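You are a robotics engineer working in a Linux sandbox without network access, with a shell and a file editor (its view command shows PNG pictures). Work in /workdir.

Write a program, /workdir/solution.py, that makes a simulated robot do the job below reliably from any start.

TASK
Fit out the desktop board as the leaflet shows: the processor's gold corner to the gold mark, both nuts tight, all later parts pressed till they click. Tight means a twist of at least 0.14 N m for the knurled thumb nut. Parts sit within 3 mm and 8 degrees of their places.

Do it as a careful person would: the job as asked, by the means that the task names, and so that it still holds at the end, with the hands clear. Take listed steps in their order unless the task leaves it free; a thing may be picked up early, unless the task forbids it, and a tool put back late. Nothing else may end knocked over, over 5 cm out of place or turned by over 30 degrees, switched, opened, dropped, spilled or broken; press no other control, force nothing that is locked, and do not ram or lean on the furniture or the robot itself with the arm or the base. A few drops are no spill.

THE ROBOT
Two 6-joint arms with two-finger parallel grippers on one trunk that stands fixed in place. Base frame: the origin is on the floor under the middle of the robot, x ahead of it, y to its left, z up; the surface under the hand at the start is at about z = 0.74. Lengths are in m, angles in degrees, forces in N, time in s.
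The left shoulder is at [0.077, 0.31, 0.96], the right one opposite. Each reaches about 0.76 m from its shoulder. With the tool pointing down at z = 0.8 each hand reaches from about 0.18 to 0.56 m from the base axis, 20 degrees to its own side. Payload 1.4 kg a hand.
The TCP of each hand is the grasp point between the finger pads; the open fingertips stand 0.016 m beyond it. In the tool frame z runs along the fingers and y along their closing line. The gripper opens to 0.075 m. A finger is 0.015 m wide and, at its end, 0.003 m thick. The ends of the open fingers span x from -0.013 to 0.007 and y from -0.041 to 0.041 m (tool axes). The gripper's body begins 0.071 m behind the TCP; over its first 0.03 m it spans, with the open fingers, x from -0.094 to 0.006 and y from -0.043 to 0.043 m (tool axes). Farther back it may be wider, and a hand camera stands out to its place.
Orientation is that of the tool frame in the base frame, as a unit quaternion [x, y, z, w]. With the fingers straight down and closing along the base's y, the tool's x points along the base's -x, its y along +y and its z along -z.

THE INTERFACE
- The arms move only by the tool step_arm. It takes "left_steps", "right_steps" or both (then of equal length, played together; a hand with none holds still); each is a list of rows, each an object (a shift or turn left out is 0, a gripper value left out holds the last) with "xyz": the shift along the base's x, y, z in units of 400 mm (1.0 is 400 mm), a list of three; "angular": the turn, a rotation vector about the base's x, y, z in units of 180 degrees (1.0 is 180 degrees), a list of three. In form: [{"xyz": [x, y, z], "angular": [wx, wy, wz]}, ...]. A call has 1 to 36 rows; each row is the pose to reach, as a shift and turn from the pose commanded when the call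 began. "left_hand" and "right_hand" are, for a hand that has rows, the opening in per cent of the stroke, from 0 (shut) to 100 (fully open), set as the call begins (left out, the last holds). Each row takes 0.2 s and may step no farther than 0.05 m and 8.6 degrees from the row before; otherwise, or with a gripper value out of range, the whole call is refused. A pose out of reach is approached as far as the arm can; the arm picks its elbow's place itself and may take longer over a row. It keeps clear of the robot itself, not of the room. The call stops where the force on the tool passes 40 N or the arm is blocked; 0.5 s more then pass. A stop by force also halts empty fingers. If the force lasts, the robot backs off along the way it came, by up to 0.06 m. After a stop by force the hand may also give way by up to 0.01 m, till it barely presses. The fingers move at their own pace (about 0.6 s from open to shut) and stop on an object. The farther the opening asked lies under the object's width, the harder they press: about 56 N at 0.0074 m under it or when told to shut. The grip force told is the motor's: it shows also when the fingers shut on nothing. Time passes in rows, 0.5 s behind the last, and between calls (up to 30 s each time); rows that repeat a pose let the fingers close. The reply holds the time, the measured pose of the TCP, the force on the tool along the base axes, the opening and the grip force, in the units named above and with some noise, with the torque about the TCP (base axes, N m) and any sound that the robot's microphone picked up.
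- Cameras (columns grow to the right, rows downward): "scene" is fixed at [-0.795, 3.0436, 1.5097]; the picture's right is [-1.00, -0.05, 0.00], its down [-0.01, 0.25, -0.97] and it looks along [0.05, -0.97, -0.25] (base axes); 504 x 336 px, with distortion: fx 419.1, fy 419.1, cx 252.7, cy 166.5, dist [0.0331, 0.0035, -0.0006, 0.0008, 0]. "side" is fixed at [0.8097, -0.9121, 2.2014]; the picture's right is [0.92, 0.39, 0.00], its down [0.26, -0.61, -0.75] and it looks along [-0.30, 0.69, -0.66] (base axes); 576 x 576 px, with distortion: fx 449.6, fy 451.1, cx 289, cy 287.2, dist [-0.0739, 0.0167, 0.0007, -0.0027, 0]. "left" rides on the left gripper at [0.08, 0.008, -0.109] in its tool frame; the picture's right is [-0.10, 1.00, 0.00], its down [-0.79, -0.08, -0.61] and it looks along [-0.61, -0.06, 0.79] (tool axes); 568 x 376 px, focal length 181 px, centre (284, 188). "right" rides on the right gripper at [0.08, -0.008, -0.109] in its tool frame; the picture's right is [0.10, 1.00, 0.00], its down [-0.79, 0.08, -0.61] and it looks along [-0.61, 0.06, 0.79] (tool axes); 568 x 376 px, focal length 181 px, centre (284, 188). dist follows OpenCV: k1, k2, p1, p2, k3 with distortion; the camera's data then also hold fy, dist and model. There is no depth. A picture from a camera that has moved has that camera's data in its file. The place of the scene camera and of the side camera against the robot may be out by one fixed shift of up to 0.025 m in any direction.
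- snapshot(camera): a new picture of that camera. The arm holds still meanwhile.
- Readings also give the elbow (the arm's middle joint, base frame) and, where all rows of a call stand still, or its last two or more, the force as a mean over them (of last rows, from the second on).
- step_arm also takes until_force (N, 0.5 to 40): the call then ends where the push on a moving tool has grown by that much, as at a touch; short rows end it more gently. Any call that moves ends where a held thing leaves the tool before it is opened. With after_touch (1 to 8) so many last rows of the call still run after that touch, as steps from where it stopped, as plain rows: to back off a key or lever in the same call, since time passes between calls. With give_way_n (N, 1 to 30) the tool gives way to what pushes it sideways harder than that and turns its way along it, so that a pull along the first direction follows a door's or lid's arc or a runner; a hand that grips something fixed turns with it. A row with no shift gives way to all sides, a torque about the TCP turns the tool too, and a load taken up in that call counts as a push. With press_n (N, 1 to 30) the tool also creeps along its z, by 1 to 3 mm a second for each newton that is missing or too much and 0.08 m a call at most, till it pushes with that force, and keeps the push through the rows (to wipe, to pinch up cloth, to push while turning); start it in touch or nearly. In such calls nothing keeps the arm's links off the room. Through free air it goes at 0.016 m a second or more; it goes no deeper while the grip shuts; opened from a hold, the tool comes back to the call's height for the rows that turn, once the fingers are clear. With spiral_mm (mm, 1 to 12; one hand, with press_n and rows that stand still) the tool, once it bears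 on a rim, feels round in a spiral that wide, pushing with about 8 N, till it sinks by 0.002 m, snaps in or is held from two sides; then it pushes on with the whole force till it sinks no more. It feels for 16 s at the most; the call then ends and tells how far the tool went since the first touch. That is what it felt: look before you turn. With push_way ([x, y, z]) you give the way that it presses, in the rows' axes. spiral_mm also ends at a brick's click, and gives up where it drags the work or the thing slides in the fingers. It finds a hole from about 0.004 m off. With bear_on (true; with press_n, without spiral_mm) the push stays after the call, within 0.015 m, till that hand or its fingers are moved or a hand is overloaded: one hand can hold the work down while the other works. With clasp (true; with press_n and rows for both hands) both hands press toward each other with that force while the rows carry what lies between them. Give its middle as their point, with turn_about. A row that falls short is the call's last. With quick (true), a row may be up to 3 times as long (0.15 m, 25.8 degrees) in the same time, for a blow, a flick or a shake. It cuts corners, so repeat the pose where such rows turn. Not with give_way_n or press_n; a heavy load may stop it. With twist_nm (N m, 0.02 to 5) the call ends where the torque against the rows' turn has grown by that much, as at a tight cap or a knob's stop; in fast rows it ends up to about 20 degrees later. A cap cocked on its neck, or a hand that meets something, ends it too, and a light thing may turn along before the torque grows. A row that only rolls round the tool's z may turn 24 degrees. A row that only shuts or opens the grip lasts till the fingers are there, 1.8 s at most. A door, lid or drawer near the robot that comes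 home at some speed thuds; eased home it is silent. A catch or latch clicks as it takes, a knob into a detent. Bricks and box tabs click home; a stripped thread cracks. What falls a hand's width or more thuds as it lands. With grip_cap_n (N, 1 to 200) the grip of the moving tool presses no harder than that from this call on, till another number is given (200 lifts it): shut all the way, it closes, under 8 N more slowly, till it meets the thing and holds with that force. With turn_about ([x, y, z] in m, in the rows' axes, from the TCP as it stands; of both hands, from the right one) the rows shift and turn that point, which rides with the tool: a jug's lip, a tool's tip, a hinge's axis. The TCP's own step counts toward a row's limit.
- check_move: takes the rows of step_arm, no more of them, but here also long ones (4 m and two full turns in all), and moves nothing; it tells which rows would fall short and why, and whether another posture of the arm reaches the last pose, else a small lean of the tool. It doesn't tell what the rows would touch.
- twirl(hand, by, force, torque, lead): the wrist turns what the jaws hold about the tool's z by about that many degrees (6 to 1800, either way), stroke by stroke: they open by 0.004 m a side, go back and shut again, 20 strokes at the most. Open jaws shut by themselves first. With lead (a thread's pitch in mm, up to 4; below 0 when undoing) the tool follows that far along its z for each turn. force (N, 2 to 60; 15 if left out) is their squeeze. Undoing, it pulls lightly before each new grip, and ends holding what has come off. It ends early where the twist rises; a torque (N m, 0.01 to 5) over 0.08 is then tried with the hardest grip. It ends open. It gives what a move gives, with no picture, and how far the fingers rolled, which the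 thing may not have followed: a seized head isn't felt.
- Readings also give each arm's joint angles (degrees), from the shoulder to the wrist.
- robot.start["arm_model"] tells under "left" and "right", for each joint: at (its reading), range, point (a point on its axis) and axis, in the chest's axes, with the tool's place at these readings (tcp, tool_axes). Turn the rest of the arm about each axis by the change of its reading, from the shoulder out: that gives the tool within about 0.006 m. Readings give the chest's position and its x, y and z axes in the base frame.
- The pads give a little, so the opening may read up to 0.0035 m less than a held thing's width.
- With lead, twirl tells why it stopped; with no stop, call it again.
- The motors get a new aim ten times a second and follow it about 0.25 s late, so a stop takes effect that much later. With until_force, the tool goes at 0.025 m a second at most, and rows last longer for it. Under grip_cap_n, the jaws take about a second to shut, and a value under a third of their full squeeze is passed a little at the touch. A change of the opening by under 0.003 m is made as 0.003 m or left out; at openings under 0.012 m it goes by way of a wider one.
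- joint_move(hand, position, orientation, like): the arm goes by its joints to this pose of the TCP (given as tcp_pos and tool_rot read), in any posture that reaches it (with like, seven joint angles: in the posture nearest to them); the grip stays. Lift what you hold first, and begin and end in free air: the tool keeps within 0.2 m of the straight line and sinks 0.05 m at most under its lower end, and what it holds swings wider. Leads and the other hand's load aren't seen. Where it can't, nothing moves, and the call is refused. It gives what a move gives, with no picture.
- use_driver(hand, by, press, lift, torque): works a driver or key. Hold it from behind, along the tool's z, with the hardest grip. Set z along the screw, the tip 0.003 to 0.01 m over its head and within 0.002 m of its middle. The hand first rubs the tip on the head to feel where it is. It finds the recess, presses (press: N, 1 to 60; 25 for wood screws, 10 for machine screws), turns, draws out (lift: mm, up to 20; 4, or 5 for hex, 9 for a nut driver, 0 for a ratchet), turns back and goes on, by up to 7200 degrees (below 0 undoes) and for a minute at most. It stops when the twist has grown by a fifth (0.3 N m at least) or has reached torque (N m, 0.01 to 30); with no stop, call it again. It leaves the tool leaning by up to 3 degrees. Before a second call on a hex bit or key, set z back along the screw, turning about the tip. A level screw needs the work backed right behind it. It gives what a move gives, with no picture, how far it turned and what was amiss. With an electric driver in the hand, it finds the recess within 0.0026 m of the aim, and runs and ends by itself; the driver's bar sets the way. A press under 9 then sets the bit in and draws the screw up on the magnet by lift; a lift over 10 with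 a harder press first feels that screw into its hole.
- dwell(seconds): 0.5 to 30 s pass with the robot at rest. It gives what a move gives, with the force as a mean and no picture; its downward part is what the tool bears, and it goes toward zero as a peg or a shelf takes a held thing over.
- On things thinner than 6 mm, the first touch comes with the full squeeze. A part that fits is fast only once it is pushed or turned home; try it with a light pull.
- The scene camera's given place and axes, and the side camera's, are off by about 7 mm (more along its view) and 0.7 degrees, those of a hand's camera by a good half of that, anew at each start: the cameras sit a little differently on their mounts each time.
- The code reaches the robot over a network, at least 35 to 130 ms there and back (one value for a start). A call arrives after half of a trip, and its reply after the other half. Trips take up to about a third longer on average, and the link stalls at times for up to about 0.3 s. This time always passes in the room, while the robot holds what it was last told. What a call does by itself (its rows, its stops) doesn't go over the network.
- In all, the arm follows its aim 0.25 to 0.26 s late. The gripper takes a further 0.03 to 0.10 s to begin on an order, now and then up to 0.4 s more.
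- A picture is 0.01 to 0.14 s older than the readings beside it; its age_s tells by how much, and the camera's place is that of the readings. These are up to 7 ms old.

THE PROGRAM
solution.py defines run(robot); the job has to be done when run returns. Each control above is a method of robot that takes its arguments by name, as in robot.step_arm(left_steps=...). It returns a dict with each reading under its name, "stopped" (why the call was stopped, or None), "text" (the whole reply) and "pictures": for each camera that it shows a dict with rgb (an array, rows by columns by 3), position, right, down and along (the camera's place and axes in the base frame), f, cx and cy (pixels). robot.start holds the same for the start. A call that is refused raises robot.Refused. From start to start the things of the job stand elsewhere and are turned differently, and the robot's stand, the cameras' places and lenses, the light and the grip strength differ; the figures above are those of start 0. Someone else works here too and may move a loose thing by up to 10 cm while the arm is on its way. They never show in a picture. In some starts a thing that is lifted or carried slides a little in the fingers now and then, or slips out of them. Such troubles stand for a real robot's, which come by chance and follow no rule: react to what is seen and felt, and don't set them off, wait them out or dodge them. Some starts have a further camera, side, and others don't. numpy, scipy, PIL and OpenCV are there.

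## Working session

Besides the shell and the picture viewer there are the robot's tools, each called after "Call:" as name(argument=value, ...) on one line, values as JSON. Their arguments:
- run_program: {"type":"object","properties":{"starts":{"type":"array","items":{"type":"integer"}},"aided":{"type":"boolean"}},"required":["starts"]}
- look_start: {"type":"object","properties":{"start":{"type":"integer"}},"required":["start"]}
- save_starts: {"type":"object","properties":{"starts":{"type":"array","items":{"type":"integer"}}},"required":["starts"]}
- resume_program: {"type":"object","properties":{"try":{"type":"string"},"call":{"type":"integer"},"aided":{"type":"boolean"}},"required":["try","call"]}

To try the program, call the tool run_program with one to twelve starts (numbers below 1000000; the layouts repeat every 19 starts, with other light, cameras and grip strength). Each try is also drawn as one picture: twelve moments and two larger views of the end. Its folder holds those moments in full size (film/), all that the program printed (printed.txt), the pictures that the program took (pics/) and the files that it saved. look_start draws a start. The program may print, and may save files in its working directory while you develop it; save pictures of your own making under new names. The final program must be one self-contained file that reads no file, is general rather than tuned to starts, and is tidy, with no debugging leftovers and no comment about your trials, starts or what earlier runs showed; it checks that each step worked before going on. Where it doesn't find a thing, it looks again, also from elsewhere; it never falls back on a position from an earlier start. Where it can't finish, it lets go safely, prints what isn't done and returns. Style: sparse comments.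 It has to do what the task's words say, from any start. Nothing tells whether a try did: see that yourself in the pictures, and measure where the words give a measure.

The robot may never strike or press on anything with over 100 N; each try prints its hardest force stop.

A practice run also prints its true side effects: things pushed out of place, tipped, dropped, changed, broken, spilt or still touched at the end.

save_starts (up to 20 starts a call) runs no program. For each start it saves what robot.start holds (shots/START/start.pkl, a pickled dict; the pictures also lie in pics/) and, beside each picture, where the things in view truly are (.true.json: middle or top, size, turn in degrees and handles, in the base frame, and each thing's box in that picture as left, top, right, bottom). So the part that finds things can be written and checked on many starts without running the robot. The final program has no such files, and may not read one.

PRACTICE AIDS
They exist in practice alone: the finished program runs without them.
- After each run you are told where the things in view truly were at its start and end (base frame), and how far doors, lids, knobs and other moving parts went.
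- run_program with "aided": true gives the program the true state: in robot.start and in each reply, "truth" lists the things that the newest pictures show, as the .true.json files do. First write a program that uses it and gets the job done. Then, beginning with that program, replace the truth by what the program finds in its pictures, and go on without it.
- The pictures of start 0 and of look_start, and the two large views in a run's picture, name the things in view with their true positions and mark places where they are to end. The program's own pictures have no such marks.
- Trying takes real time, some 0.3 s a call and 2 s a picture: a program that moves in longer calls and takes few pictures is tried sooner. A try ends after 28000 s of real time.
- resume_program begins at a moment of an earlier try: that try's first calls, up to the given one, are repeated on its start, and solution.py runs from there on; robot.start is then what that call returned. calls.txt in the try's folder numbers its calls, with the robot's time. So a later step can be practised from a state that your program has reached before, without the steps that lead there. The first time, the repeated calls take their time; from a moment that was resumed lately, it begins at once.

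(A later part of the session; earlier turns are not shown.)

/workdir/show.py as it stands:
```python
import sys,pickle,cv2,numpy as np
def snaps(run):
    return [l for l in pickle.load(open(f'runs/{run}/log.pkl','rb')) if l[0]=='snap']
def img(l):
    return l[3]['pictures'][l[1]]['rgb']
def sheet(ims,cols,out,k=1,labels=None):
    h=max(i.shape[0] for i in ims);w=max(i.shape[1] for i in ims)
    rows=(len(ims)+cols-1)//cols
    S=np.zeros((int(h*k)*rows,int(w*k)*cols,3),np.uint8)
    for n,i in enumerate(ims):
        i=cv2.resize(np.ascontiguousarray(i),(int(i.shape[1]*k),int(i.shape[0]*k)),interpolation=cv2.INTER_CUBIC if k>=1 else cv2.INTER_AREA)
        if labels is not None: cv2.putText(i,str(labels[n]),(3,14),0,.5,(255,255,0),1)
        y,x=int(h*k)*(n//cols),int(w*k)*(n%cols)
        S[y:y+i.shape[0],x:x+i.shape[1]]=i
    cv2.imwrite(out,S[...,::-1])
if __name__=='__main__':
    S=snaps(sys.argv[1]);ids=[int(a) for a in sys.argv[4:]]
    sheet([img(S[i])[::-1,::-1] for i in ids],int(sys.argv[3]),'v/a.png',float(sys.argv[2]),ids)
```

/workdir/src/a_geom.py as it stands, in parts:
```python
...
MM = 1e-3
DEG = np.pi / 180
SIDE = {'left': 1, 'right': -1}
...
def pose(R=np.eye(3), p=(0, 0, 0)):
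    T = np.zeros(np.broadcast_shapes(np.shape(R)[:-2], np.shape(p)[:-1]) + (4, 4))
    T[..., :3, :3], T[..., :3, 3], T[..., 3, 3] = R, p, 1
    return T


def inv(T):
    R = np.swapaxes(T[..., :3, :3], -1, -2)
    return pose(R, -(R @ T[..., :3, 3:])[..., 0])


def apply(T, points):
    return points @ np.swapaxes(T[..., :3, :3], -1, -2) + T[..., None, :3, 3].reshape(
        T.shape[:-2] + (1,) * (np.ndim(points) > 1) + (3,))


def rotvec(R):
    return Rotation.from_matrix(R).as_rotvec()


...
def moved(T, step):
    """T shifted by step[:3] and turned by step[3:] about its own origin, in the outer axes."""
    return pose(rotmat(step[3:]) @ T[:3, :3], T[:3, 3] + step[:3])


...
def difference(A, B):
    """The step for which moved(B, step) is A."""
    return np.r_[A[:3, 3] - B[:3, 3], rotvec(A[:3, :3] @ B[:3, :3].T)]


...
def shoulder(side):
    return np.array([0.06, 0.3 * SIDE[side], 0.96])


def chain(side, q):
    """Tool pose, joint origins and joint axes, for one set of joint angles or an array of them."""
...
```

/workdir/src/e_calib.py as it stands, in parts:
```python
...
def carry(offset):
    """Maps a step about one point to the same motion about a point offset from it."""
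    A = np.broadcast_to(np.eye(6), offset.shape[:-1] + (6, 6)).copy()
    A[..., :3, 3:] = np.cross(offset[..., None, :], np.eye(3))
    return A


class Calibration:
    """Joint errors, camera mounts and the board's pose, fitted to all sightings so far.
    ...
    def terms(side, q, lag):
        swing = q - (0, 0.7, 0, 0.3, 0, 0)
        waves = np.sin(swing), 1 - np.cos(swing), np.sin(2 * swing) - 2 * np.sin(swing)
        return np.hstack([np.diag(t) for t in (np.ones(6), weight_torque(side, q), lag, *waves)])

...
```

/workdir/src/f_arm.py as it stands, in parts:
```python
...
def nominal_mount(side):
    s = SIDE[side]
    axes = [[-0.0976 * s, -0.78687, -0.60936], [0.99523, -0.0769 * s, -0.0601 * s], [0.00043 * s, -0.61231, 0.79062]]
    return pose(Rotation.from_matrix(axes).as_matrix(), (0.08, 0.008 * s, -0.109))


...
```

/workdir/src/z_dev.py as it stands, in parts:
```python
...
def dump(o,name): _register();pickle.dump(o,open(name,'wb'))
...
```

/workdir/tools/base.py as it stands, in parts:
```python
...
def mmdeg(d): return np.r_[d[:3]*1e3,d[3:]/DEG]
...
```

```bash
cd /workdir; cat > t52.py <<'EOF'
exec(open('tools/base.py').read())
RAKE=np.eye(3)
R,G=pickle.load(open('data/true_cams.pkl','rb'))
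if not os.path.exists('data/sight.pkl'):
    S={}
    for s in range(19):
        cal,V=pickle.load(open('data/s%d.pkl'%s,'rb'))
        S[s]=(G[s]@cal.board,{sd:[(q,np.diag(t[:,12:18]),seen,n) for q,t,seen,n in cal.sightings[sd]] for sd in SIDE},cal.fingers)
    pickle.dump(S,open('data/sight.pkl','wb'))
S=pickle.load(open('data/sight.pkl','rb'))
NT=6
class Cal2:
    def __init__(s,lay,mean,sd,bsd,qmin=-50):
        s.b0,s.sg,s.fg=S[lay];s.n=len(mean)
        s.sg={k:[e for e in v if e[0][2]>qmin*DEG] for k,v in s.sg.items()}
        s.prior=np.r_[mean,mean,np.zeros(6)];s.x=s.prior.copy()
        C=np.diag(sd**2) if sd.ndim==1 else sd
        import scipy.linalg as sl
        s.P=np.linalg.inv(sl.block_diag(C,C,np.diag(bsd**2)))
    def parts(s,side):
        o=s.n*(side=='right');return slice(o,o+6*NT),slice(o+6*NT,o+6*NT+6),slice(o+6*NT+6,o+6*NT+12)
    def model(s,side,q,lag):
        j,m,b=s.parts(side);terms=np.array([Calibration.terms(side,a,l) for a,l in zip(q,lag)])
        tools,origins,axes=chain(side,q+terms@s.x[j]);sh=shoulder(side)
        B=pose(p=sh)@moved(np.eye(4),s.x[b])@pose(p=-sh);tools=B@tools;origins=apply(B,origins);axes=axes@B[:3,:3].T
        mount=nominal_mount(side)@moved(np.eye(4),s.x[m]);cams=tools@mount;board=moved(s.b0,s.x[-6:]);c=board[:3,3]
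        bj=np.concatenate([np.cross(axes,c-origins),axes],2).transpose(0,2,1)
        A=np.zeros((len(q),6,6));A[:,:3,:3]=A[:,3:,3:]=cams[:,:3,:3]
        J=np.zeros((len(q),6,len(s.x)));J[...,j]=bj@terms;J[...,m]=carry(c-cams[:,:3,3])@A;J[...,b]=carry(c-sh);J[...,-6:]=-np.eye(6)
        return cams,J,(bj*Calibration.JITTER**2)@bj.transpose(0,2,1),board,mount
    def solve(s,n=5):
        for it in range(n):
            H,g=s.P.copy(),s.P@(s.x-s.prior);s.chi=[];s.res=[];cost=(s.x-s.prior)@g
            for side in SIDE:
                q,lag,seen,noise=[np.array(a) for a in zip(*s.sg[side])]
                cams,J,jit,board,mount=s.model(side,q,lag);bs=cams@seen
                r=np.c_[bs[:,:3,3]-board[:3,3],rotvec(bs[:,:3,:3]@board[:3,:3].T)];W=np.linalg.inv(noise+jit)
                chi=np.einsum('ni,nij,nj->n',r,W,r);s.chi+=list(chi);s.res+=list(r)
                cost+=(20*np.log(1+chi/20)).sum()
                if it>1: W=W/(1+chi[:,None,None]/20)
                H+=np.einsum('nia,nib->ab',J,W@J);g+=np.einsum('nia,nij,nj->a',J,W,r)
                m=s.parts(side)[1];J=carry(-mount[:3,3])@np.kron(np.eye(2),mount[:3,:3])
                for seen,W in s.fg[side]:
                    d=difference(mount@seen,np.eye(4));H[m,m]+=J.T@W@J;g[m]+=J.T@W@d;cost+=d@W@d
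            s.C=np.linalg.inv(H);s.x=s.x-s.C@g
        s.ev=cost+np.linalg.slogdet(H)[1]-np.linalg.slogdet(s.P)[1]
        return s
if __name__=='__main__':
    mean=np.r_[Calibration.JOINT_MEAN,np.zeros(12)];mean[:6]=0
    sd=np.r_[Calibration.JOINT_SD,Calibration.MOUNT_SD,[.02]*3,[1*DEG]*2,1e-5];sd[:6]=2.5*DEG
    bsd=np.r_[.0015,.0015,.001,.05*DEG,.05*DEG,.2*DEG]
    for it in range(12):
        cs=[Cal2(l,mean,sd,bsd).solve(4) for l in range(19)];n=len(mean)
        Xs=np.array([c.x[k*n:(k+1)*n] for c in cs for k in (0,1)]);Vs=np.array([np.diag(c.C)[k*n:(k+1)*n] for c in cs for k in (0,1)])
        print(it,'ev %.0f chi %.2f'%(sum(c.ev for c in cs),np.median(np.concatenate([c.chi for c in cs]))))
        mean=Xs.mean(0);mean[36:42]=0
        gam_=np.clip(1-Vs.mean(0)/sd**2,1e-3,1);sd=np.sqrt(((Xs-mean)**2).mean(0)/gam_+1e-12)
    print((mean[:36]/DEG).reshape(6,6));print((sd[:36]/DEG).reshape(6,6));print(mmdeg(sd[36:42]),mmdeg(mean[42:]),mmdeg(sd[42:]))
    for i,x in enumerate(Xs): print(i//2,'LR'[i%2],(x[:6]/DEG).round(1),mmdeg(x[42:]).round(1))
    pickle.dump((mean,sd,Xs,Vs),open('data/cal2.pkl','wb'))
EOF
time python3 t52.py
```

```text
0 ev 5722 chi 1.44
1 ev 4767 chi 1.81
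2 ev 4658 chi 2.02
3 ev 4628 chi 2.18
4 ev 4618 chi 2.26
5 ev 4613 chi 2.30
6 ev 4611 chi 2.32
7 ev 4610 chi 2.33
8 ev 4609 chi 2.34
9 ev 4608 chi 2.34
10 ev 4607 chi 2.35
11 ev 4607 chi 2.36
[[ 0.05  0.72 -0.54 -0.32 -0.02 -0.55]
 [ 0.    0.02  0.18  0.22 -0.08 -0.03]
 [-0.07 -0.06 -0.01  0.03 -0.06  0.03]
 [ 0.54 -0.04  0.1   0.27 -0.76 -0.12]
 [-1.12 -0.72  0.22 -0.29  0.36 -0.01]
 [ 1.83  1.33  0.28  0.11  0.87 -0.07]]
[[0.41 0.01 0.3  2.1  1.33 2.11]
 [0.   0.   0.01 0.04 0.   0.13]
 [0.   0.01 0.   0.01 0.   0.03]
 [0.01 0.01 0.01 0.01 0.   0.08]
 [0.05 0.   0.04 0.04 0.   0.  ]
 [0.04 0.   0.15 0.06 0.   0.  ]]
[2.13 2.43 6.18 0.27 0.23 0.22] [ 0.36  0.68  0.86  0.   -0.95  0.  ] [8.46 1.97 0.01 0.1  0.13 0.  ]
0 L [-0.5  0.7 -0.3  3.7  2.7 -0.6] [14.4 -1.3  0.9 -0.1 -0.8 -0. ]
0 R [ 0.8  0.7 -0.6  1.6 -1.1 -1. ] [ 6.1  0.5  0.9 -0.1 -1.   0. ]
1 L [ 0.6  0.7 -0.5 -2.  -2.1 -0.6] [-5.9  1.7  0.9  0.1 -1.   0. ]
1 R [ 0.3  0.7 -0.8 -3.3 -1.1 -4.7] [-12.4   2.5   0.9  -0.1  -1.    0. ]
2 L [-0.   0.7 -0.5  0.2 -0.1  0.1] [ 2.2  1.5  0.9 -0.  -1.   0. ]
2 R [-0.1  0.7 -0.2  3.6  1.3 -3.6] [17.1 -0.6  0.9  0.  -0.7 -0. ]
3 L [-0.1  0.7 -0.5  0.4  1.7  0.9] [ 4.3 -1.3  0.9  0.  -0.9 -0. ]
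3 R [ 0.4  0.7 -1.1 -4.   0.2 -2.4] [-13.9   0.7   0.9   0.   -0.9   0. ]
4 L [-0.2  0.7 -0.2  0.6  0.4  0.1] [ 6.7  0.4  0.9  0.  -1.1 -0. ]
4 R [ 0.2  0.7 -0.6 -2.5 -0.2  0.7] [-9.   0.2  0.9 -0.1 -1.   0. ]
5 L [-0.1  0.7 -0.2  1.1  0.5  1.6] [ 7.8 -0.8  0.9  0.1 -0.9 -0. ]
5 R [ 0.4  0.7 -0.7 -2.5 -1.  -2.4] [-9.9  1.4  0.9  0.  -1.   0. ]
6 L [-0.1  0.7 -0.7 -1.6  0.4 -0.5] [-4.9  0.2  0.9 -0.  -1.  -0. ]
6 R [ 0.1  0.7 -0.5 -1.8  0.2 -5.1] [-4.4  1.9  0.9  0.  -1.   0. ]
7 L [-0.1  0.7 -0.5  1.2  0.7 -2.6] [ 5.6  1.1  0.9 -0.  -0.7 -0. ]
7 R [-0.5  0.7 -0.1  0.5  1.7 -0.8] [ 5.5 -0.5  0.9  0.  -1.  -0. ]
8 L [-0.1  0.7 -0.7 -3.   0.5 -3.7] [-11.8   2.3   0.9  -0.   -1.   -0. ]
8 R [ 0.3  0.7 -0.4  0.6 -1.   0.1] [ 4.6  0.3  0.9  0.1 -0.9  0. ]
9 L [ 0.6  0.7 -0.8 -3.  -2.5  0.2] [-12.    3.3   0.9   0.   -0.9   0. ]
9 R [-0.1  0.7 -0.5  1.1 -0.1 -1. ] [ 5.9  0.2  0.9  0.  -0.9 -0. ]
10 L [-0.7  0.7 -0.7 -0.5  2.   4.5] [-1.  -1.9  0.9 -0.  -0.8 -0. ]
10 R [ 0.2  0.7 -0.6 -1.1 -0.5 -1.3] [-2.5  1.7  0.9 -0.  -1.   0. ]
11 L [-0.8  0.7 -0.5 -0.6  3.1  0.9] [-0.9 -1.3  0.9  0.  -0.9 -0. ]
11 R [-0.3  0.7 -0.7 -1.3  1.1  2.4] [-4.6 -0.5  0.9 -0.  -0.9 -0. ]
12 L [ 0.1  0.7 -0.5 -1.7  0.  -1.6] [-5.1  1.7  0.9  0.1 -1.   0. ]
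12 R [-0.2  0.7 -0.8 -0.7  1.1 -0.3] [-2.5 -0.9  0.9 -0.  -0.9 -0. ]
13 L [ 0.2  0.7 -0.8 -1.7 -1.6  2.2] [-6.1  1.9  0.9  0.1 -1.1  0. ]
13 R [ 0.7  0.7 -0.2  3.2 -2.3  3.3] [14.9  0.3  0.9 -0.1 -1.   0. ]
14 L [ 0.2  0.7 -1.  -0.7 -0.5 -1. ] [-4.1  1.9  0.9 -0.  -1.   0. ]
14 R [ 0.3  0.7  0.1  3.4 -1.   1.1] [16.7 -0.7  0.9 -0.2 -1.   0. ]
15 L [ 0.3  0.7 -0.5  0.6 -0.7  0.1] [ 3.9  1.   0.9  0.  -0.9  0. ]
15 R [-0.1  0.7 -0.6 -0.8  0.7 -3.6] [-2.5  0.8  0.9 -0.1 -1.  -0. ]
16 L [ 0.1  0.7 -0.6 -0.4 -0.3  1.2] [-0.6 -0.4  0.9  0.  -1.   0. ]
16 R [ 0.6  0.7 -0.5  0.8 -2.1 -1.5] [ 5.   3.   0.9 -0.1 -0.9  0. ]
17 L [-0.5  0.7 -0.5  2.3  1.1  0. ] [ 9.4  1.8  0.9  0.  -0.9 -0. ]
17 R [ 0.2  0.7 -0.6  2.2  0.1  2.2] [ 8.6 -2.   0.9  0.1 -0.9  0. ]
18 L [ 0.   0.7 -0.6 -4.7 -1.6 -2.7] [-10.6   5.    0.9   0.1  -1.    0. ]
18 R [-0.2  0.7 -0.7 -1.3 -0.7 -1.7] [-0.6  0.9  0.9  0.  -0.9 -0. ]
real	0m6.331s
user	0m12.051s
sys	0m0.164s
```

```bash
cd /workdir; cat > t53.py <<'EOF'
exec(open('t52.py').read().replace("if __name__=='__main__':","if 0:"))
mean,sd,Xs,Vs=pickle.load(open('data/cal2.pkl','rb'))
ix=np.r_[0:6,42:47];sd[:3]=np.array([.5,.4,.5])*DEG;sd[44]=.002;sd[6:36]=np.maximum(sd[6:36],.02*DEG)
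C=np.diag(sd**2);bsd=np.r_[.0015,.0015,.001,.05*DEG,.05*DEG,.2*DEG];n=len(mean)
for it in range(40):
    cs=[Cal2(l,mean,C,bsd).solve(4) for l in range(19)]
    Xs=np.array([c.x[k*n:(k+1)*n] for c in cs for k in (0,1)]);Vs=np.array([c.C[k*n:(k+1)*n,k*n:(k+1)*n] for c in cs for k in (0,1)])
    if it%5==0: print(it,'ev %.0f chi %.2f'%(sum(c.ev for c in cs),np.median(np.concatenate([c.chi for c in cs]))))
    mean=Xs.mean(0);mean[36:42]=0
    E=(Xs-mean).T@(Xs-mean)/len(Xs)+Vs.mean(0);C=np.diag(np.diag(E));C[np.ix_(ix,ix)]=E[np.ix_(ix,ix)]
u=np.r_[[DEG]*6,[MM]*3,[DEG]*2];K=C[np.ix_(ix,ix)]/np.outer(u,u);w=[3,4,5];o=[0,1,2,6,7,8,9,10]
M=K[np.ix_(o,w)]@np.linalg.inv(K[np.ix_(w,w)]);Rr=K[np.ix_(o,o)]-M@K[np.ix_(w,o)]
print('regress (J1 J2 J3 x y z rx ry) on J4..6\n',M.T);print('res sd',np.sqrt(np.diag(Rr)));print(Rr/np.sqrt(np.outer(np.diag(Rr),np.diag(Rr))));print('mean',mean[ix]/u,'wrist sd',np.sqrt(np.diag(K))[w])
print((mean[:36]/DEG).reshape(6,6));print((np.sqrt(np.diag(C))[:36]/DEG).reshape(6,6))
print('L-R mean diff',(Xs[0::2].mean(0)-Xs[1::2].mean(0))[ix]/u)
print('board dev',np.array([mmdeg(c.x[-6:]) for c in cs]).std(0))
r=np.array([mmdeg(a) for c in cs for a in c.res]);print('res',np.median(abs(r),0)*1.48)
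pickle.dump((mean,C,Xs),open('data/cal3.pkl','wb'))
EOF
time python3 t53.py
```

```text
0 ev 4694 chi 2.08
5 ev 4299 chi 2.17
10 ev 4267 chi 2.19
15 ev 4254 chi 2.25
20 ev 4247 chi 2.28
25 ev 4242 chi 2.28
30 ev 4239 chi 2.31
35 ev 4237 chi 2.33
regress (J1 J2 J3 x y z rx ry) on J4..6
 [[ 0.03 -0.03  0.11  4.5  -0.39 -0.35 -0.03  0.02]
 [-0.29 -0.08  0.04  0.09 -0.83 -0.01 -0.01  0.07]
 [-0.01  0.01  0.02  0.12 -0.47  0.14  0.01 -0.01]]
res sd [0.09 0.11 0.28 1.57 0.8  0.8  0.1  0.18]
[[ 1.    0.11 -0.42 -0.57 -0.81 -0.57 -0.59 -0.14]
 [ 0.11  1.    0.13  0.16 -0.11  0.19 -0.22 -0.68]
 [-0.42  0.13  1.    0.97  0.2   0.52 -0.11 -0.6 ]
 [-0.57  0.16  0.97  1.    0.36  0.59  0.09 -0.53]
 [-0.81 -0.11  0.2   0.36  1.    0.16  0.79  0.14]
 [-0.57  0.19  0.52  0.59  0.16  1.    0.08  0.01]
 [-0.59 -0.22 -0.11  0.09  0.79  0.08  1.    0.39]
 [-0.14 -0.68 -0.6  -0.53  0.14  0.01  0.39  1.  ]]
mean [ 0.03  0.73 -0.51 -0.35 -0.02 -0.54  0.4   0.8   1.   -0.   -0.95] wrist sd [2.07 1.35 2.12]
[[ 0.03  0.73 -0.51 -0.35 -0.02 -0.54]
 [ 0.    0.01  0.18  0.22 -0.08 -0.03]
 [-0.07 -0.06 -0.01  0.03 -0.06  0.03]
 [ 0.53 -0.04  0.1   0.27 -0.76 -0.12]
 [-1.14 -0.72  0.22 -0.29  0.36 -0.01]
 [ 1.83  1.33  0.32  0.12  0.87 -0.07]]
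[[0.39 0.18 0.39 2.07 1.35 2.12]
 [0.02 0.   0.01 0.04 0.02 0.13]
 [0.01 0.01 0.01 0.02 0.01 0.03]
 [0.02 0.02 0.02 0.02 0.02 0.08]
 [0.05 0.02 0.04 0.04 0.02 0.02]
 [0.04 0.02 0.13 0.05 0.02 0.01]]
L-R mean diff [-0.19 -0.01  0.02 -0.44  0.41  0.96 -1.46  0.04  0.21  0.09 -0.  ]
board dev [1.26 0.56 0.7  0.02 0.01 0.21]
res [0.7  0.74 0.39 0.09 0.13 0.12]
real	0m16.985s
user	0m33.662s
sys	0m0.048s
```

```bash
cd /workdir; cat src/g_terrain.py src/h_find.py src/i_kinds.py src/j_scene.py
```

```text
# ---------------------------------------------------------------- room for the hands

class Terrain:
    """The height of everything on the table, and how far points are from it."""

    CORNER, PITCH, SHAPE = np.array([0.08, -0.8]), 0.0015, (620, 1040)
    RADII = np.array([0, 1.5, 3, 4.5, 7.5, 12, 18, 27]) * MM

    def __init__(self, things, level=TABLE_Z):
        height = np.full(self.SHAPE, level, np.float32)
        bodies = [apply(T, s.corners) for model, T in things for s in model.solids if s.hard]
        for corners in sorted(bodies, key=lambda c: c[:, 2].max()):
            if corners[:, 2].max() > level:
                outline = cv2.convexHull(np.round((corners[:, 1::-1] - self.CORNER[::-1]) / self.PITCH * 16).astype(np.int32))
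                cv2.fillConvexPoly(height, outline, float(corners[:, 2].max()), shift=4)
        levels = [height]
        for step in np.round(np.diff(self.RADII) / self.PITCH).astype(int):
            levels.append(cv2.dilate(levels[-1], cv2.getStructuringElement(cv2.MORPH_ELLIPSE, (2 * step + 1,) * 2)))
        self.levels = np.stack(levels, -1)
        self.reach = np.r_[0, (self.RADII[1:] + self.RADII[:-1]) / 2].astype(np.float32)

    def heights(self, points):
        cells = np.clip(np.round((points[..., :2] - self.CORNER) / self.PITCH).astype(int), 0, np.subtract(self.SHAPE, 1))
        return self.levels[cells[..., 0], cells[..., 1]]

    def distance(self, points, floor=None):
        """Negative within things. Whatever is no higher than floor is left out."""
        heights = self.heights(points)
        above = points[..., 2:].astype(np.float32) - heights
        if floor is not None:
            above[heights <= floor] = 1
        beside = np.hypot(self.reach, np.maximum(above, 0)).min(-1)
        return np.where(above[..., 0] < 0, above[..., 0], np.minimum(beside, self.RADII[-1]))

    def clearance(self, poses, points, floor=None):
        """The least distance of balls, given as x, y, z and radius, at each of the poses."""
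        return (self.distance(apply(poses, points[:, :3]), floor) - points[:, 3]).min(-1)


def finger_points(opening):
    z, back, inner, outer = np.array(FINGER)[::-1].T
    points = []
    for level in (14.6, 11, 7, 2, -4, -12, -21, -31, -42, -54):
        rear = np.interp(level, z, back)
        for x in np.linspace(rear, 5.5, 3 + int(-rear / 22)):
            for y in (np.interp(level, z, inner), np.interp(level, z, outer))[level < 7:]:
                points += [(x, s * (opening / MM / 2 + y), level, 0) for s in (1, -1)]
    return np.array(points) * MM


def body_points(opening):
    """The gripper's body, the camera with its bracket, and the wrist."""
    reach = opening / MM / 2 + 26
    points = [(x, y, -71, 0) for x in np.linspace(-94, 6, 6) for y in np.linspace(-43, 43, 5)]
    points += [(x, y, z, 0) for x in (-78, -50, -22, 6) for y in (-reach, reach) for z in (-62, -76)]
    points += [(x, y, -101, 0) for x in (-94, -44, 6) for y in (-44, 0, 44)]
    points += [(87, 0, -118, 19), (62, 0, -133, 10), (35, 0, -149, 10), (8, 0, -160, 14)]
    points += [(-44 + 24 * np.cos(a), 24 * np.sin(a), z, 16) for a in np.arange(6) * np.pi / 3 for z in (-125, -165, -200)]
    return np.array(points) * MM


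def hand_points(opening):
    return np.vstack([finger_points(opening), body_points(opening)])


# ---------------------------------------------------------------- finding things

def tones(rgb):
    """Brightness and two colour differences, all logarithmic."""
    return np.log(np.asarray(rgb, np.float32) + 12) @ np.float32([[1 / 3, 1, 0], [1 / 3, -1, -1], [1 / 3, 0, 1]])


def likeness(seen, colour, light=0.3, gloss=0.25, noise=0.05):
    """The log-likelihood of tones for a surface of this colour."""
    tone = tones(colour)
    chroma = norm(tone[1:])
    sd = np.array([light, noise + gloss * chroma, noise + 0.05 * chroma])
    whiten = (rx(np.arctan2(tone[2], tone[1])) / sd).astype(np.float32)
    miss = (seen - tone) @ whiten
    return -0.5 * np.einsum('...i,...i', miss, miss)


def outline_mask(camera, bodies, margin=0):
    """The pixels that convex bodies cover, each given by its corners."""
    mask = np.zeros((HEIGHT, WIDTH), np.uint8)
    for corners in bodies:
        if ((corners - camera[:3, 3]) @ camera[:3, 2]).max() > 0.004:
            cv2.fillConvexPoly(mask, cv2.convexHull(np.round(project(camera, corners) * 4).astype(np.int32)), 1, shift=2)
    return cv2.dilate(mask, np.ones((2 * margin + 1,) * 2))


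def bodies_of(things):
    return [apply(T, corners) for model, T in things for corners in model.hulls]


def balance(view, cast, board):
    """Sets the view's gain so that the mat, the pads and the table have their usual colours."""
    v, u = np.mgrid[2:HEIGHT:5, 2:WIDTH:5].reshape(2, -1)
    sight = rays(view.camera, np.c_[u, v].astype(float))
    ground = view.camera[:3, 3] + sight * ((TABLE_Z - view.camera[2, 3]) / np.minimum(sight[:, 2], -1e-6))[:, None]
    ground = abs(apply(inv(board), ground)[:, :2])
    usable = (ground < (0.21, 0.4)).all(1) & (ground > 0.135).any(1) & (view.blocked[v, u] == 0)
    pixels, gain = view.pixels[v[usable], u[usable]].astype(np.float32), cast
    for gloss in (0.3, 0.2, 0.15) if len(pixels) else ():
        fits = np.array([likeness(tones(pixels / gain), colour, 0.4, gloss) for colour in GROUNDS])
        ratios = (pixels / GROUNDS[fits.argmax(0)])[fits.max(0) > -3]
        if len(ratios) > 150:
            light = ratios.mean(1, keepdims=True)
            gain = np.median(ratios / light, 0) * np.percentile(light, 60)
    view.gain = np.float32(gain)


def strangeness(view, zones):
    """How unlike the ground each pixel is, from 0 to 1. zones: where the mat, a pad and the bare table may show."""
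    image = blur(view.crop((0, 0, WIDTH, HEIGHT)), 0.5)
    seen, light = tones(image), image.mean(2)
    strange = np.ones((HEIGHT, WIDTH), np.float32)
    for zone, colour, tolerance in zip(zones, GROUNDS, (0.12, 0.1, 0.14)):
        near = np.float32(zone & (likeness(seen, colour, 0.3, 0.3) > -3.5))[..., None]
        sums = blur(shrink(np.dstack([image * near, near]), 8), 2.5) + 0.01 * np.append(colour, np.float32(1))
        ground = cv2.resize(sums[..., :3] / sums[..., 3:], (WIDTH, HEIGHT))
        ratio = light / ground.mean(2)
        hue = norm(image - ground * ratio[..., None]) / (light + 15) / tolerance - 0.5
        unlike = np.maximum(hue, np.maximum((0.62 - ratio) / 0.24, (ratio - 1.3) / 0.4))
        np.minimum(strange, np.maximum(unlike, 0), out=strange, where=zone)
    return strange


class Votes:
    """For the pixels of a window, how well they go with a colour: 1 if so, -1 if they show the ground."""

    def __init__(self, view, frame, hidden):
        part = np.s_[frame[1]:frame[3], frame[0]:frame[2]]
        self.seen, self.strange = tones(blur(view.crop(frame), 0.6)), view.strange[part]
        self.open = np.float32(hidden[part] == 0)

    def of(self, colour):
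        light = np.interp(np.mean(colour), (50, 170), (0.55, 0.35))
        alike = np.clip(1.3 + likeness(self.seen, np.multiply(colour, 0.85), light, 0.3, 0.1) / 4, -0.6, 1)
        return (self.strange * (alike + 1) - 1) * self.open


class Skin:
    """Points spread over a model's outside, with the area, direction and colour of each."""

    def __init__(self, model):
        size = model.high - model.low
        pitch = np.sqrt((size * np.roll(size, 1)).sum() / 130)
        frame = (WIDTH // 2 - 16, HEIGHT // 2 - 16, WIDTH // 2 + 16, HEIGHT // 2 + 16)
        pixels = np.stack(np.meshgrid(np.arange(frame[0], frame[2]), np.arange(frame[1], frame[3])), -1).astype(float)
        points, normals, colours = [], [], []
        for R in [np.eye(3), rx(np.pi)] + [turn(axis, s * np.pi / 2) for axis in (0, 1) for s in (1, -1)]:
            camera = pose(R @ rz(0.4), model.middle - R[:, 2] * (pitch * FOCAL + size @ abs(R[:, 2]) / 2))
            _, face, near, _ = render([(model, np.eye(4))], camera, frame, 1)
            points.append(camera[:3, 3] + rays(camera, pixels[face > 0]) / near[face > 0][:, None])
            normals.append(np.tile(-R[:, 2] * pitch ** 2, (len(points[-1]), 1)))
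            colours.append(model.colours[face[face > 0] - 1])
        self.points, self.normals = np.vstack(points), np.vstack(normals)
        self.palette, self.shades = np.unique(np.vstack(colours), axis=0, return_inverse=True)
        self.shades = self.shades.ravel()
        self.main = self.palette[np.bincount(self.shades, np.exp(self.normals[:, 2] / pitch ** 2)).argmax()]


class Match:
    """Rates poses of one model near a place by the colours in a few views."""

    def __init__(self, skin, views, place, radius, hidden):
        self.skin, self.sheets = skin, []
        for view in views:
            frame = window(view.camera, place + radius * np.array(list(itertools.product((-1, 1), (-1, 1), (-0.4, 0.6)))), 2)
            if min(frame[2] - frame[0], frame[3] - frame[1]) > 4:
                votes = Votes(view, frame, hidden(view))
                sheets = [blur(votes.of(colour), 0.6) for colour in skin.palette] + [votes.open]
                self.sheets.append((view.camera, frame, np.pad(sheets, ((0, 0), (1, 1), (1, 1))), sharpness(view, place)))

    def rate(self, poses, scale=1.0):
        """The area that agrees less the area that doesn't, and the whole area in sight."""
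        middle = self.skin.points.mean(0)
        points = middle + scale * (self.skin.points - middle)
        score, area, weight = np.zeros(len(poses)), np.zeros(len(poses)), 1e-9
        for camera, frame, sheets, worth in self.sheets:
            M = (inv(camera) @ poses).astype(np.float32)
            local = M[:, :3, :3] @ np.float32(points.T) + M[:, :3, 3:]
            depth = np.maximum(local[:, 2], 0.004)
            u, v = [np.clip(local[:, k] / depth * FOCAL + np.float32(CENTRE[k] - frame[k] + 1.5), 0,
                            sheets.shape[2 - k] - 1).astype(np.int32) for k in (0, 1)]
            eye = apply(inv(M), np.zeros((1, 3)))[:, 0] - middle
            facing = np.maximum(np.float32(eye / norm(eye)[:, None]) @ np.float32(self.skin.normals.T), 0) * scale ** 2
            score += worth * (facing * sheets[self.skin.shades, v, u]).sum(1)
            area += worth * (facing * sheets[-1, v, u]).sum(1)
            weight += worth
        return score / weight, area / weight

    def climb(self, poses, step, angle):
        """Moves each pose over the table to where it rates best."""
        steps = np.vstack([np.zeros(4), np.eye(4), -np.eye(4)])
        for size in (1, 1, 1, 0.5, 0.5, 0.25):
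            tries = pose(rz(steps[:, 3] * angle * size) @ poses[:, None, :3, :3], 0 * X)
            centres = apply(poses, self.skin.points.mean(0, keepdims=True)) + steps[:, :3] * (1, 1, 0) * step * size
            tries[..., :3, 3] = centres - tries[..., :3, :3] @ self.skin.points.mean(0)
            score = self.rate(tries.reshape(-1, 4, 4))[0].reshape(len(poses), -1)
            poses = tries[np.arange(len(poses)), score.argmax(1)]
        return poses, score.max(1)


def sharpness(view, points):
    """Pixels to the square millimetre of ground."""
    sight = points - view.camera[:3, 3]
    depth = sight @ view.camera[:3, 2]
    return np.where(depth > 0.02, np.maximum(-sight[..., 2], 0) * (FOCAL * MM) ** 2 / np.maximum(depth, 0.02) ** 3, 0) * (
        depth / norm(sight)) ** 3


def clearest(views, place, radius, hidden, most):
    """The views that show a place best, and wholly."""
    probes = place + radius * np.array(list(itertools.product((-0.8, 0, 0.8), (-0.8, 0, 0.8), (0, 0.4))))
    worth = np.array([sharpness(v, place) * in_sight(v, probes, hidden(v)).mean() ** 4 for v in views])
    return [views[k] for k in np.argsort(-worth)[:most] if worth[k] > 0.1 * worth.max()]


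def in_sight(view, points, hidden):
    u, v = np.moveaxis(np.round(project(view.camera, points)).astype(int), -1, 0)
    inside = (u > 1) & (u < WIDTH - 2) & (v > 1) & (v < HEIGHT - 2) & ((points - view.camera[:3, 3]) @ view.camera[:3, 2] > 0.01)
    return inside & (hidden[np.where(inside, v, 0), np.where(inside, u, 0)] == 0)


class Chart:
    """Pictures laid flat on a level, for a top view of the table."""

    PITCH, SHAPE = 2 * Terrain.PITCH, (Terrain.SHAPE[0] // 2, Terrain.SHAPE[1] // 2)

    def __init__(self, views, level, hidden):
        cells = np.stack(np.indices(self.SHAPE), -1)
        self.points = np.dstack([Terrain.CORNER + cells * self.PITCH, np.full(self.SHAPE, level)]).astype(np.float32)
        self.views, self.pixels = views, [project(v.camera, self.points).astype(np.float32) for v in views]
        self.worth = [np.float32(sharpness(v, self.points) * in_sight(v, self.points, hidden(v))) for v in views]
        self.seen = np.max(self.worth, 0)

    def blend(self, images, masks=None):
        total, weight = 0, 1e-3
        for k, (image, pixels, worth) in enumerate(zip(images, self.pixels, self.worth)):
            worth = worth if masks is None else worth * (sample(masks[k], pixels) == 0)
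            total, weight = total + worth * sample(image, pixels), weight + worth
        return total / weight


def morph(mask, operation, size):
    return cv2.morphologyEx(mask.astype(np.uint8), operation, np.ones((int(size / Chart.PITCH) | 1,) * 2)) > 0


# ---------------------------------------------------------------- the leaflet

RESTS = {'up': np.eye(3), 'front': ry(-np.pi / 2), 'back': ry(np.pi / 2), 'left': rx(-np.pi / 2), 'right': rx(np.pi / 2),
         'down': rx(np.pi)}


HOMES = {'memory stick': (0, (-75.5, 33.8, 6), (-75.5, 80.3, 6)), 'video card': (0, (144.5, 0, 6)), 'clock cell': (0, (76, -79, 5)),
         'processor': (1, (-36, 67, 13)), 'socket frame': (1, (-29, -60, 13)), 'stick drive': (1, (43, 51.5, 13)),
         'drive heat sink': (1, (47, -59, 13))}


class Kind:
    """A kind of part. turns: how often it fits in a full turn. entry: its height over the seat at the first touch.

    Its rests are named after the side that lies below, the usual ones before the bar."""

    def __init__(self, name, solids, seats, turns, entry, rests):
        self.name, self.model, self.turns, self.entry = name, Model(solids), turns, entry * MM
        self.seats = [pose(p=np.array(seat) * MM) for seat in seats]
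        self.skin, self.radius = Skin(self.model), norm(self.model.high - self.model.middle)
        self.rests = {name: RESTS[name] for name in rests.replace('|', '').split()}
        self.usual = rests.split('|')[0].split()

    def lying(self, rest, yaw, at):
        """Poses on a rest, with the part's middle over the given points and its lowest corner on their level."""
        R = self.rests[rest]
        drop = ((self.model.corners - self.model.middle) @ R[2]).min()
        R = rz(yaw) @ R
        return pose(R, at - drop * Z - R @ self.model.middle)


def leaflet():
    return [
        [Kind('processor', processor(), [(*SOCKET, 3)], 1, 2.7, 'up |')],
        [Kind('socket frame', socket_frame(), [(*SOCKET, 0)], 2, 5.7, 'up |')],
        [Kind('cooler', cooler(), [(*SOCKET, 10)], 2, 17.5, 'up | front')],
        [Kind('thumb nut', nut(), [(*at, 17) for at in STUDS], 0, 14.5, 'up | front down')],
        [Kind('fan', fan(), [(*SOCKET, 40)], 4, 3.5, 'up | down')],
        [Kind('square heat sink', square_sink(), [(62, 38, 1.5)], 4, 2.5, 'up | front down'),
         Kind('long heat sink', long_sink(), [(-109, 18, 1), (-109, -48, 1)], 2, 2.5, 'front | up down')],
        [Kind('clock cell', cell(), [(18, 50, 1)], 2, 7.5, 'up | front'),
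         Kind('stick drive', drive(), [(14, -20, 2)], 1, 7, 'up |')],
        [Kind('drive heat sink', drive_sink(), [(14, -20, 5.5)], 2, 3.5, 'up | front')],
        [Kind('memory stick', memory(), [(-42, 86, 1.5), (-42, 106, 1.5)], 1, 4.5, 'up | left right')],
        [Kind('security module', security(), [(104, 66, 1.2)], 2, 5, 'front | up left down'),
         Kind('buzzer', buzzer(), [(104, 102, 1)], 0, 3.3, 'front | up down'),
         Kind('start button', start_button(), [(62, 98, 1.2)], 2, 5, 'front | up left down'),
         Kind('wireless module', wireless(), [(58, -14, 1.2)], 2, 5, 'front | up left')],
        [Kind('network card', network_card(), [(54, -70, 1.2)], 1, 5, 'front | back up')],
        [Kind('video card', video_card(), [(108, -50, 1.2)], 1, 5, 'up | front back')]]


class Part:
    """One part: its pose, if known, and how well that is known."""

    def __init__(self, kind):
        self.kind, self.model = kind, kind.model
        self.T, self.covariance, self.state = None, None, 'loose'

    @property
    def middle(self):
        return apply(self.T, self.model.middle)


# ---------------------------------------------------------------- what lies where

class Scene:
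    def __init__(self, board, kinds, views):
        self.board, self.views = board, list(views)
        self.parts = [Part(kind) for kind in kinds for _ in kind.seats]
        self.pads, self.walls = [], []
        self.find_ground()

    def things(self, but=()):
        return [(p.model, p.T) for p in self.parts if p.T is not None and p.state != 'held' and p not in but]

    def terrain(self, but=()):
        return Terrain([(BOARD, self.board)] + self.pads + self.walls + self.things(but))

    def covered(self, view):
        return view.blocked | outline_mask(view.camera, bodies_of([(BOARD, self.board)] + view.hand + self.walls), 1)

    def backdrop(self, view):
        """The pixels that show the hand, the board or what is beyond the table."""
        if view.backdrop is None:
            sight = rays(view.camera, np.stack(np.indices((HEIGHT, WIDTH), np.float32)[::-1], -1))
            ground = view.camera[:3, 3] + sight * ((TABLE_Z - view.camera[2, 3]) / np.minimum(sight[..., 2:], -1e-6))
            ground = (ground - self.board[:3, 3]) @ self.board[:3, :2]
            within = lambda low, high: ((ground > low) & (ground < high)).all(-1)
            pads = outline_mask(view.camera, bodies_of(self.pads))
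            rim = np.ones((5, 5))
            zones = (within(self.mat[0] - 0.008, self.mat[1] + 0.008) & (cv2.erode(pads, rim) == 0), cv2.dilate(pads, rim) > 0,
                     ~within(self.mat[0] + 0.008, self.mat[1] - 0.008) & (cv2.erode(pads, rim) == 0))
            view.strange = strangeness(view, zones)
            view.backdrop = self.covered(view) | ~within(*self.table)
        return view.backdrop

    def hider(self, but=()):
        bodies, masks = bodies_of(self.things(but)), {}

        def hidden(view):
            if view not in masks:
                masks[view] = self.backdrop(view) | outline_mask(view.camera, bodies, 1)
            return masks[view]
        return hidden

    def find_ground(self):
        """Finds the mat, the two pads on it and the leaflet behind it."""
        chart = Chart(self.views, TABLE_Z + 0.003, self.covered)
        seen = [tones(v.crop((0, 0, WIDTH, HEIGHT))) for v in self.views]
        mat, pink = [chart.blend([np.float32(likeness(s, colour * 0.9, 0.35, 0.2) > -4) for s in seen]) for colour in GROUNDS[:2]]
        wood = chart.blend([np.float32(s[..., 1] - s[..., 2] > 0.22) * (s[..., 2] < -0.1) for s in seen])
        local = (chart.points - self.board[:3, 3]) @ self.board[:3, :2]
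        on_mat = morph(mat > 0.6, cv2.MORPH_OPEN, 0.008) & (abs(local) < (0.3, 0.5)).all(-1)
        low, high = self.mat = np.percentile(local[on_mat], (0.3, 99.7), axis=0)
        inside = ((local > low - 0.012) & (local < high + 0.012)).all(-1)
        for model, s in ((RACK, 1), (PAD, -1)):
            self.pads.append(self.find_pad(model, chart, np.where(inside & (local[..., 1] * s > 0), pink, 0) - mat - wood))
        behind = (local[..., 0] > high[0] - 0.03) & (abs(local[..., 1]) < 0.3) & (chart.seen > 0)
        leaflet = chart.points[morph((wood + mat < 0.4) & behind, cv2.MORPH_OPEN, 0.09)][:, :2]
        if len(leaflet):
            outline = cv2.approxPolyDP(cv2.convexHull(leaflet / MM), 3, True)[:, 0]
            self.walls.append((Model([prism(outline, 2, (0, 300), WHITE)]), pose(p=TABLE_Z * Z)))
        self.table = low - (0.018, 0.016), high + (0.14, 0.006)
        self.on_table = ((local > self.table[0]) & (local < self.table[1])).all(-1)
        self.floor = Terrain([(BOARD, self.board)] + self.pads)

    def find_pad(self, model, chart, votes):
        found = []
        for yaw in np.arctan2(self.board[1, 0], self.board[0, 0]) + np.arange(-16, 16.1, 1) * DEG:
            kernel = np.zeros((141, 141), np.float32)
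            corners = (model.corners[:4] @ rz(yaw).T)[:, 1::-1] / chart.PITCH + 70
            cv2.fillConvexPoly(kernel, np.round(corners * 16).astype(np.int32), 1, shift=4)
            _, best, _, at = cv2.minMaxLoc(cv2.filter2D(np.float32(votes - 0.2), -1, kernel) + 0.2 * kernel.sum())
            found.append((best, pose(rz(yaw), np.r_[chart.points[at[::-1]][:2], TABLE_Z])))
        T = max(found, key=lambda f: f[0])[1]
        views = clearest(self.views, T[:3, 3], 0.1, self.covered, 3)
        covariance = spread(np.array([4, 4, 0.5]), np.array([0.05, 0.05, 1.5]))
        return model, Fit(model, T, covariance, views, lambda v: v.hand, rounds=(2, 1, 1)).T

    def level(self, places):
        return self.floor.heights(places)[..., 0]

    def search(self, kind, views, place, reach, hidden, rests=None):
        """The likeliest pose of a part within reach of a place, with its score and the share of it that agrees."""
        views = clearest(views, place, kind.radius, hidden, 3)
        match = Match(kind.skin, views, place, 1.5 * kind.radius + reach, hidden)
        step = max(0.004, kind.radius / 5)
        offsets = np.arange(-int(reach / step), int(reach / step) + 1) * step
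        at = place + np.array(list(itertools.product(offsets, offsets, [0])))
        at[:, 2] = np.minimum(self.level(at), TABLE_Z + 0.005)
        starts, odds = [], []
        for rest in rests or kind.rests:
            turns = kind.turns if rest in ('up', 'down') else 1
            yaws = np.arange(0, 2 * np.pi / turns - 0.01, np.pi / 8) if turns else np.zeros(1)
            poses = kind.lying(rest, yaws[:, None], at)
            score = match.rate(poses.reshape(-1, 4, 4))[0].reshape(len(yaws), -1)
            best = np.argsort(-score.max(1))[:6]
            starts.append(poses[best, score.argmax(1)[best]])
            odds += [1 if rest in kind.usual else 0.8] * len(best)
        poses, score = match.climb(np.vstack(starts), step / 2, np.pi / 16)
        T = poses[(score * odds).argmax()]
        (score,), (area,) = match.rate(T[None])
        (wider,), (wide_area,) = match.rate(T[None], 1.35)
        score -= max(0, wider - score + 0.2 * (wide_area - area))
        return T, score, score / (area + 0.05 * kind.radius ** 2)

    def check_homes(self):
        """Takes the parts that come on the pads to be there, unless the pictures show the bare ground."""
        for name, (pad, *homes) in HOMES.items():
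            for part, home in zip([p for p in self.parts if p.kind.name == name], homes):
                T = self.pads[pad][1] @ pose(p=np.array(home) * MM)
                place, hidden = apply(T, part.model.middle), self.hider()
                match = Match(part.kind.skin, clearest(self.views, place, part.kind.radius, hidden, 3), place,
                              1.5 * part.kind.radius + 0.01, hidden)
                (T,), (score,) = match.climb(T[None], 0.0015, 1 * DEG)
                part.found = score, score / (match.rate(T[None])[1][0] + 1e-9)
                if part.found[1] > -0.4:
                    part.T = T

    def blobs(self, views, hidden):
        """The places on the table that show something unknown, each with its size, and how well each place is seen."""
        chart = Chart(views, TABLE_Z + 0.01, hidden)
        strange = chart.blend([v.strange for v in views]) * self.on_table
        depth = cv2.distanceTransform(np.uint8(blur(strange, 1) > 0.45), cv2.DIST_L2, 3) * chart.PITCH
        depth, found = blur(depth, 0.8), []
        while len(found) < 30 and depth.max() > 0.0022:
            _, size, _, at = cv2.minMaxLoc(depth)
            found.append((chart.points[at[::-1]].astype(float), size))
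            cv2.circle(depth, at, int((0.009 + 1.5 * size) / chart.PITCH), 0, -1)
        self.debug = strange
        return found

    def find(self, parts, views):
        """Looks for parts all over the table. What explains the most is taken first."""
        for part in parts:
            part.T = None
        hidden, found = self.hider(), []
        for place, size in self.blobs(views, hidden):
            for kind in {p.kind: 0 for p in parts}:
                sizes = np.sort(kind.model.high - kind.model.low)
                if size > 0.12 * sizes[1]:
                    found.append((kind, *self.search(kind, views, place, 0.005 + 0.25 * kind.radius, hidden), None))
        while found:
            best = max(found, key=lambda f: f[2] * max(f[3], 0))
            found = [f for f in found if f is not best]
            kind, T, score, share, judged = best
            waiting = [p for p in parts if p.kind is kind and p.T is None]
            if share < 0.15 or not waiting:
                continue
            if judged is hidden:
                waiting[0].T, waiting[0].found = T, (score, share)
                hidden = self.hider()
            else:
                place = apply(T, kind.model.middle)
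                if all(norm(place - p.middle) > 0.4 * (kind.radius + p.kind.radius) or p.state == 'held'
                       for p in self.parts if p.T is not None):
                    found.append((kind, *self.search(kind, views, place, 0.004, hidden), hidden))
```

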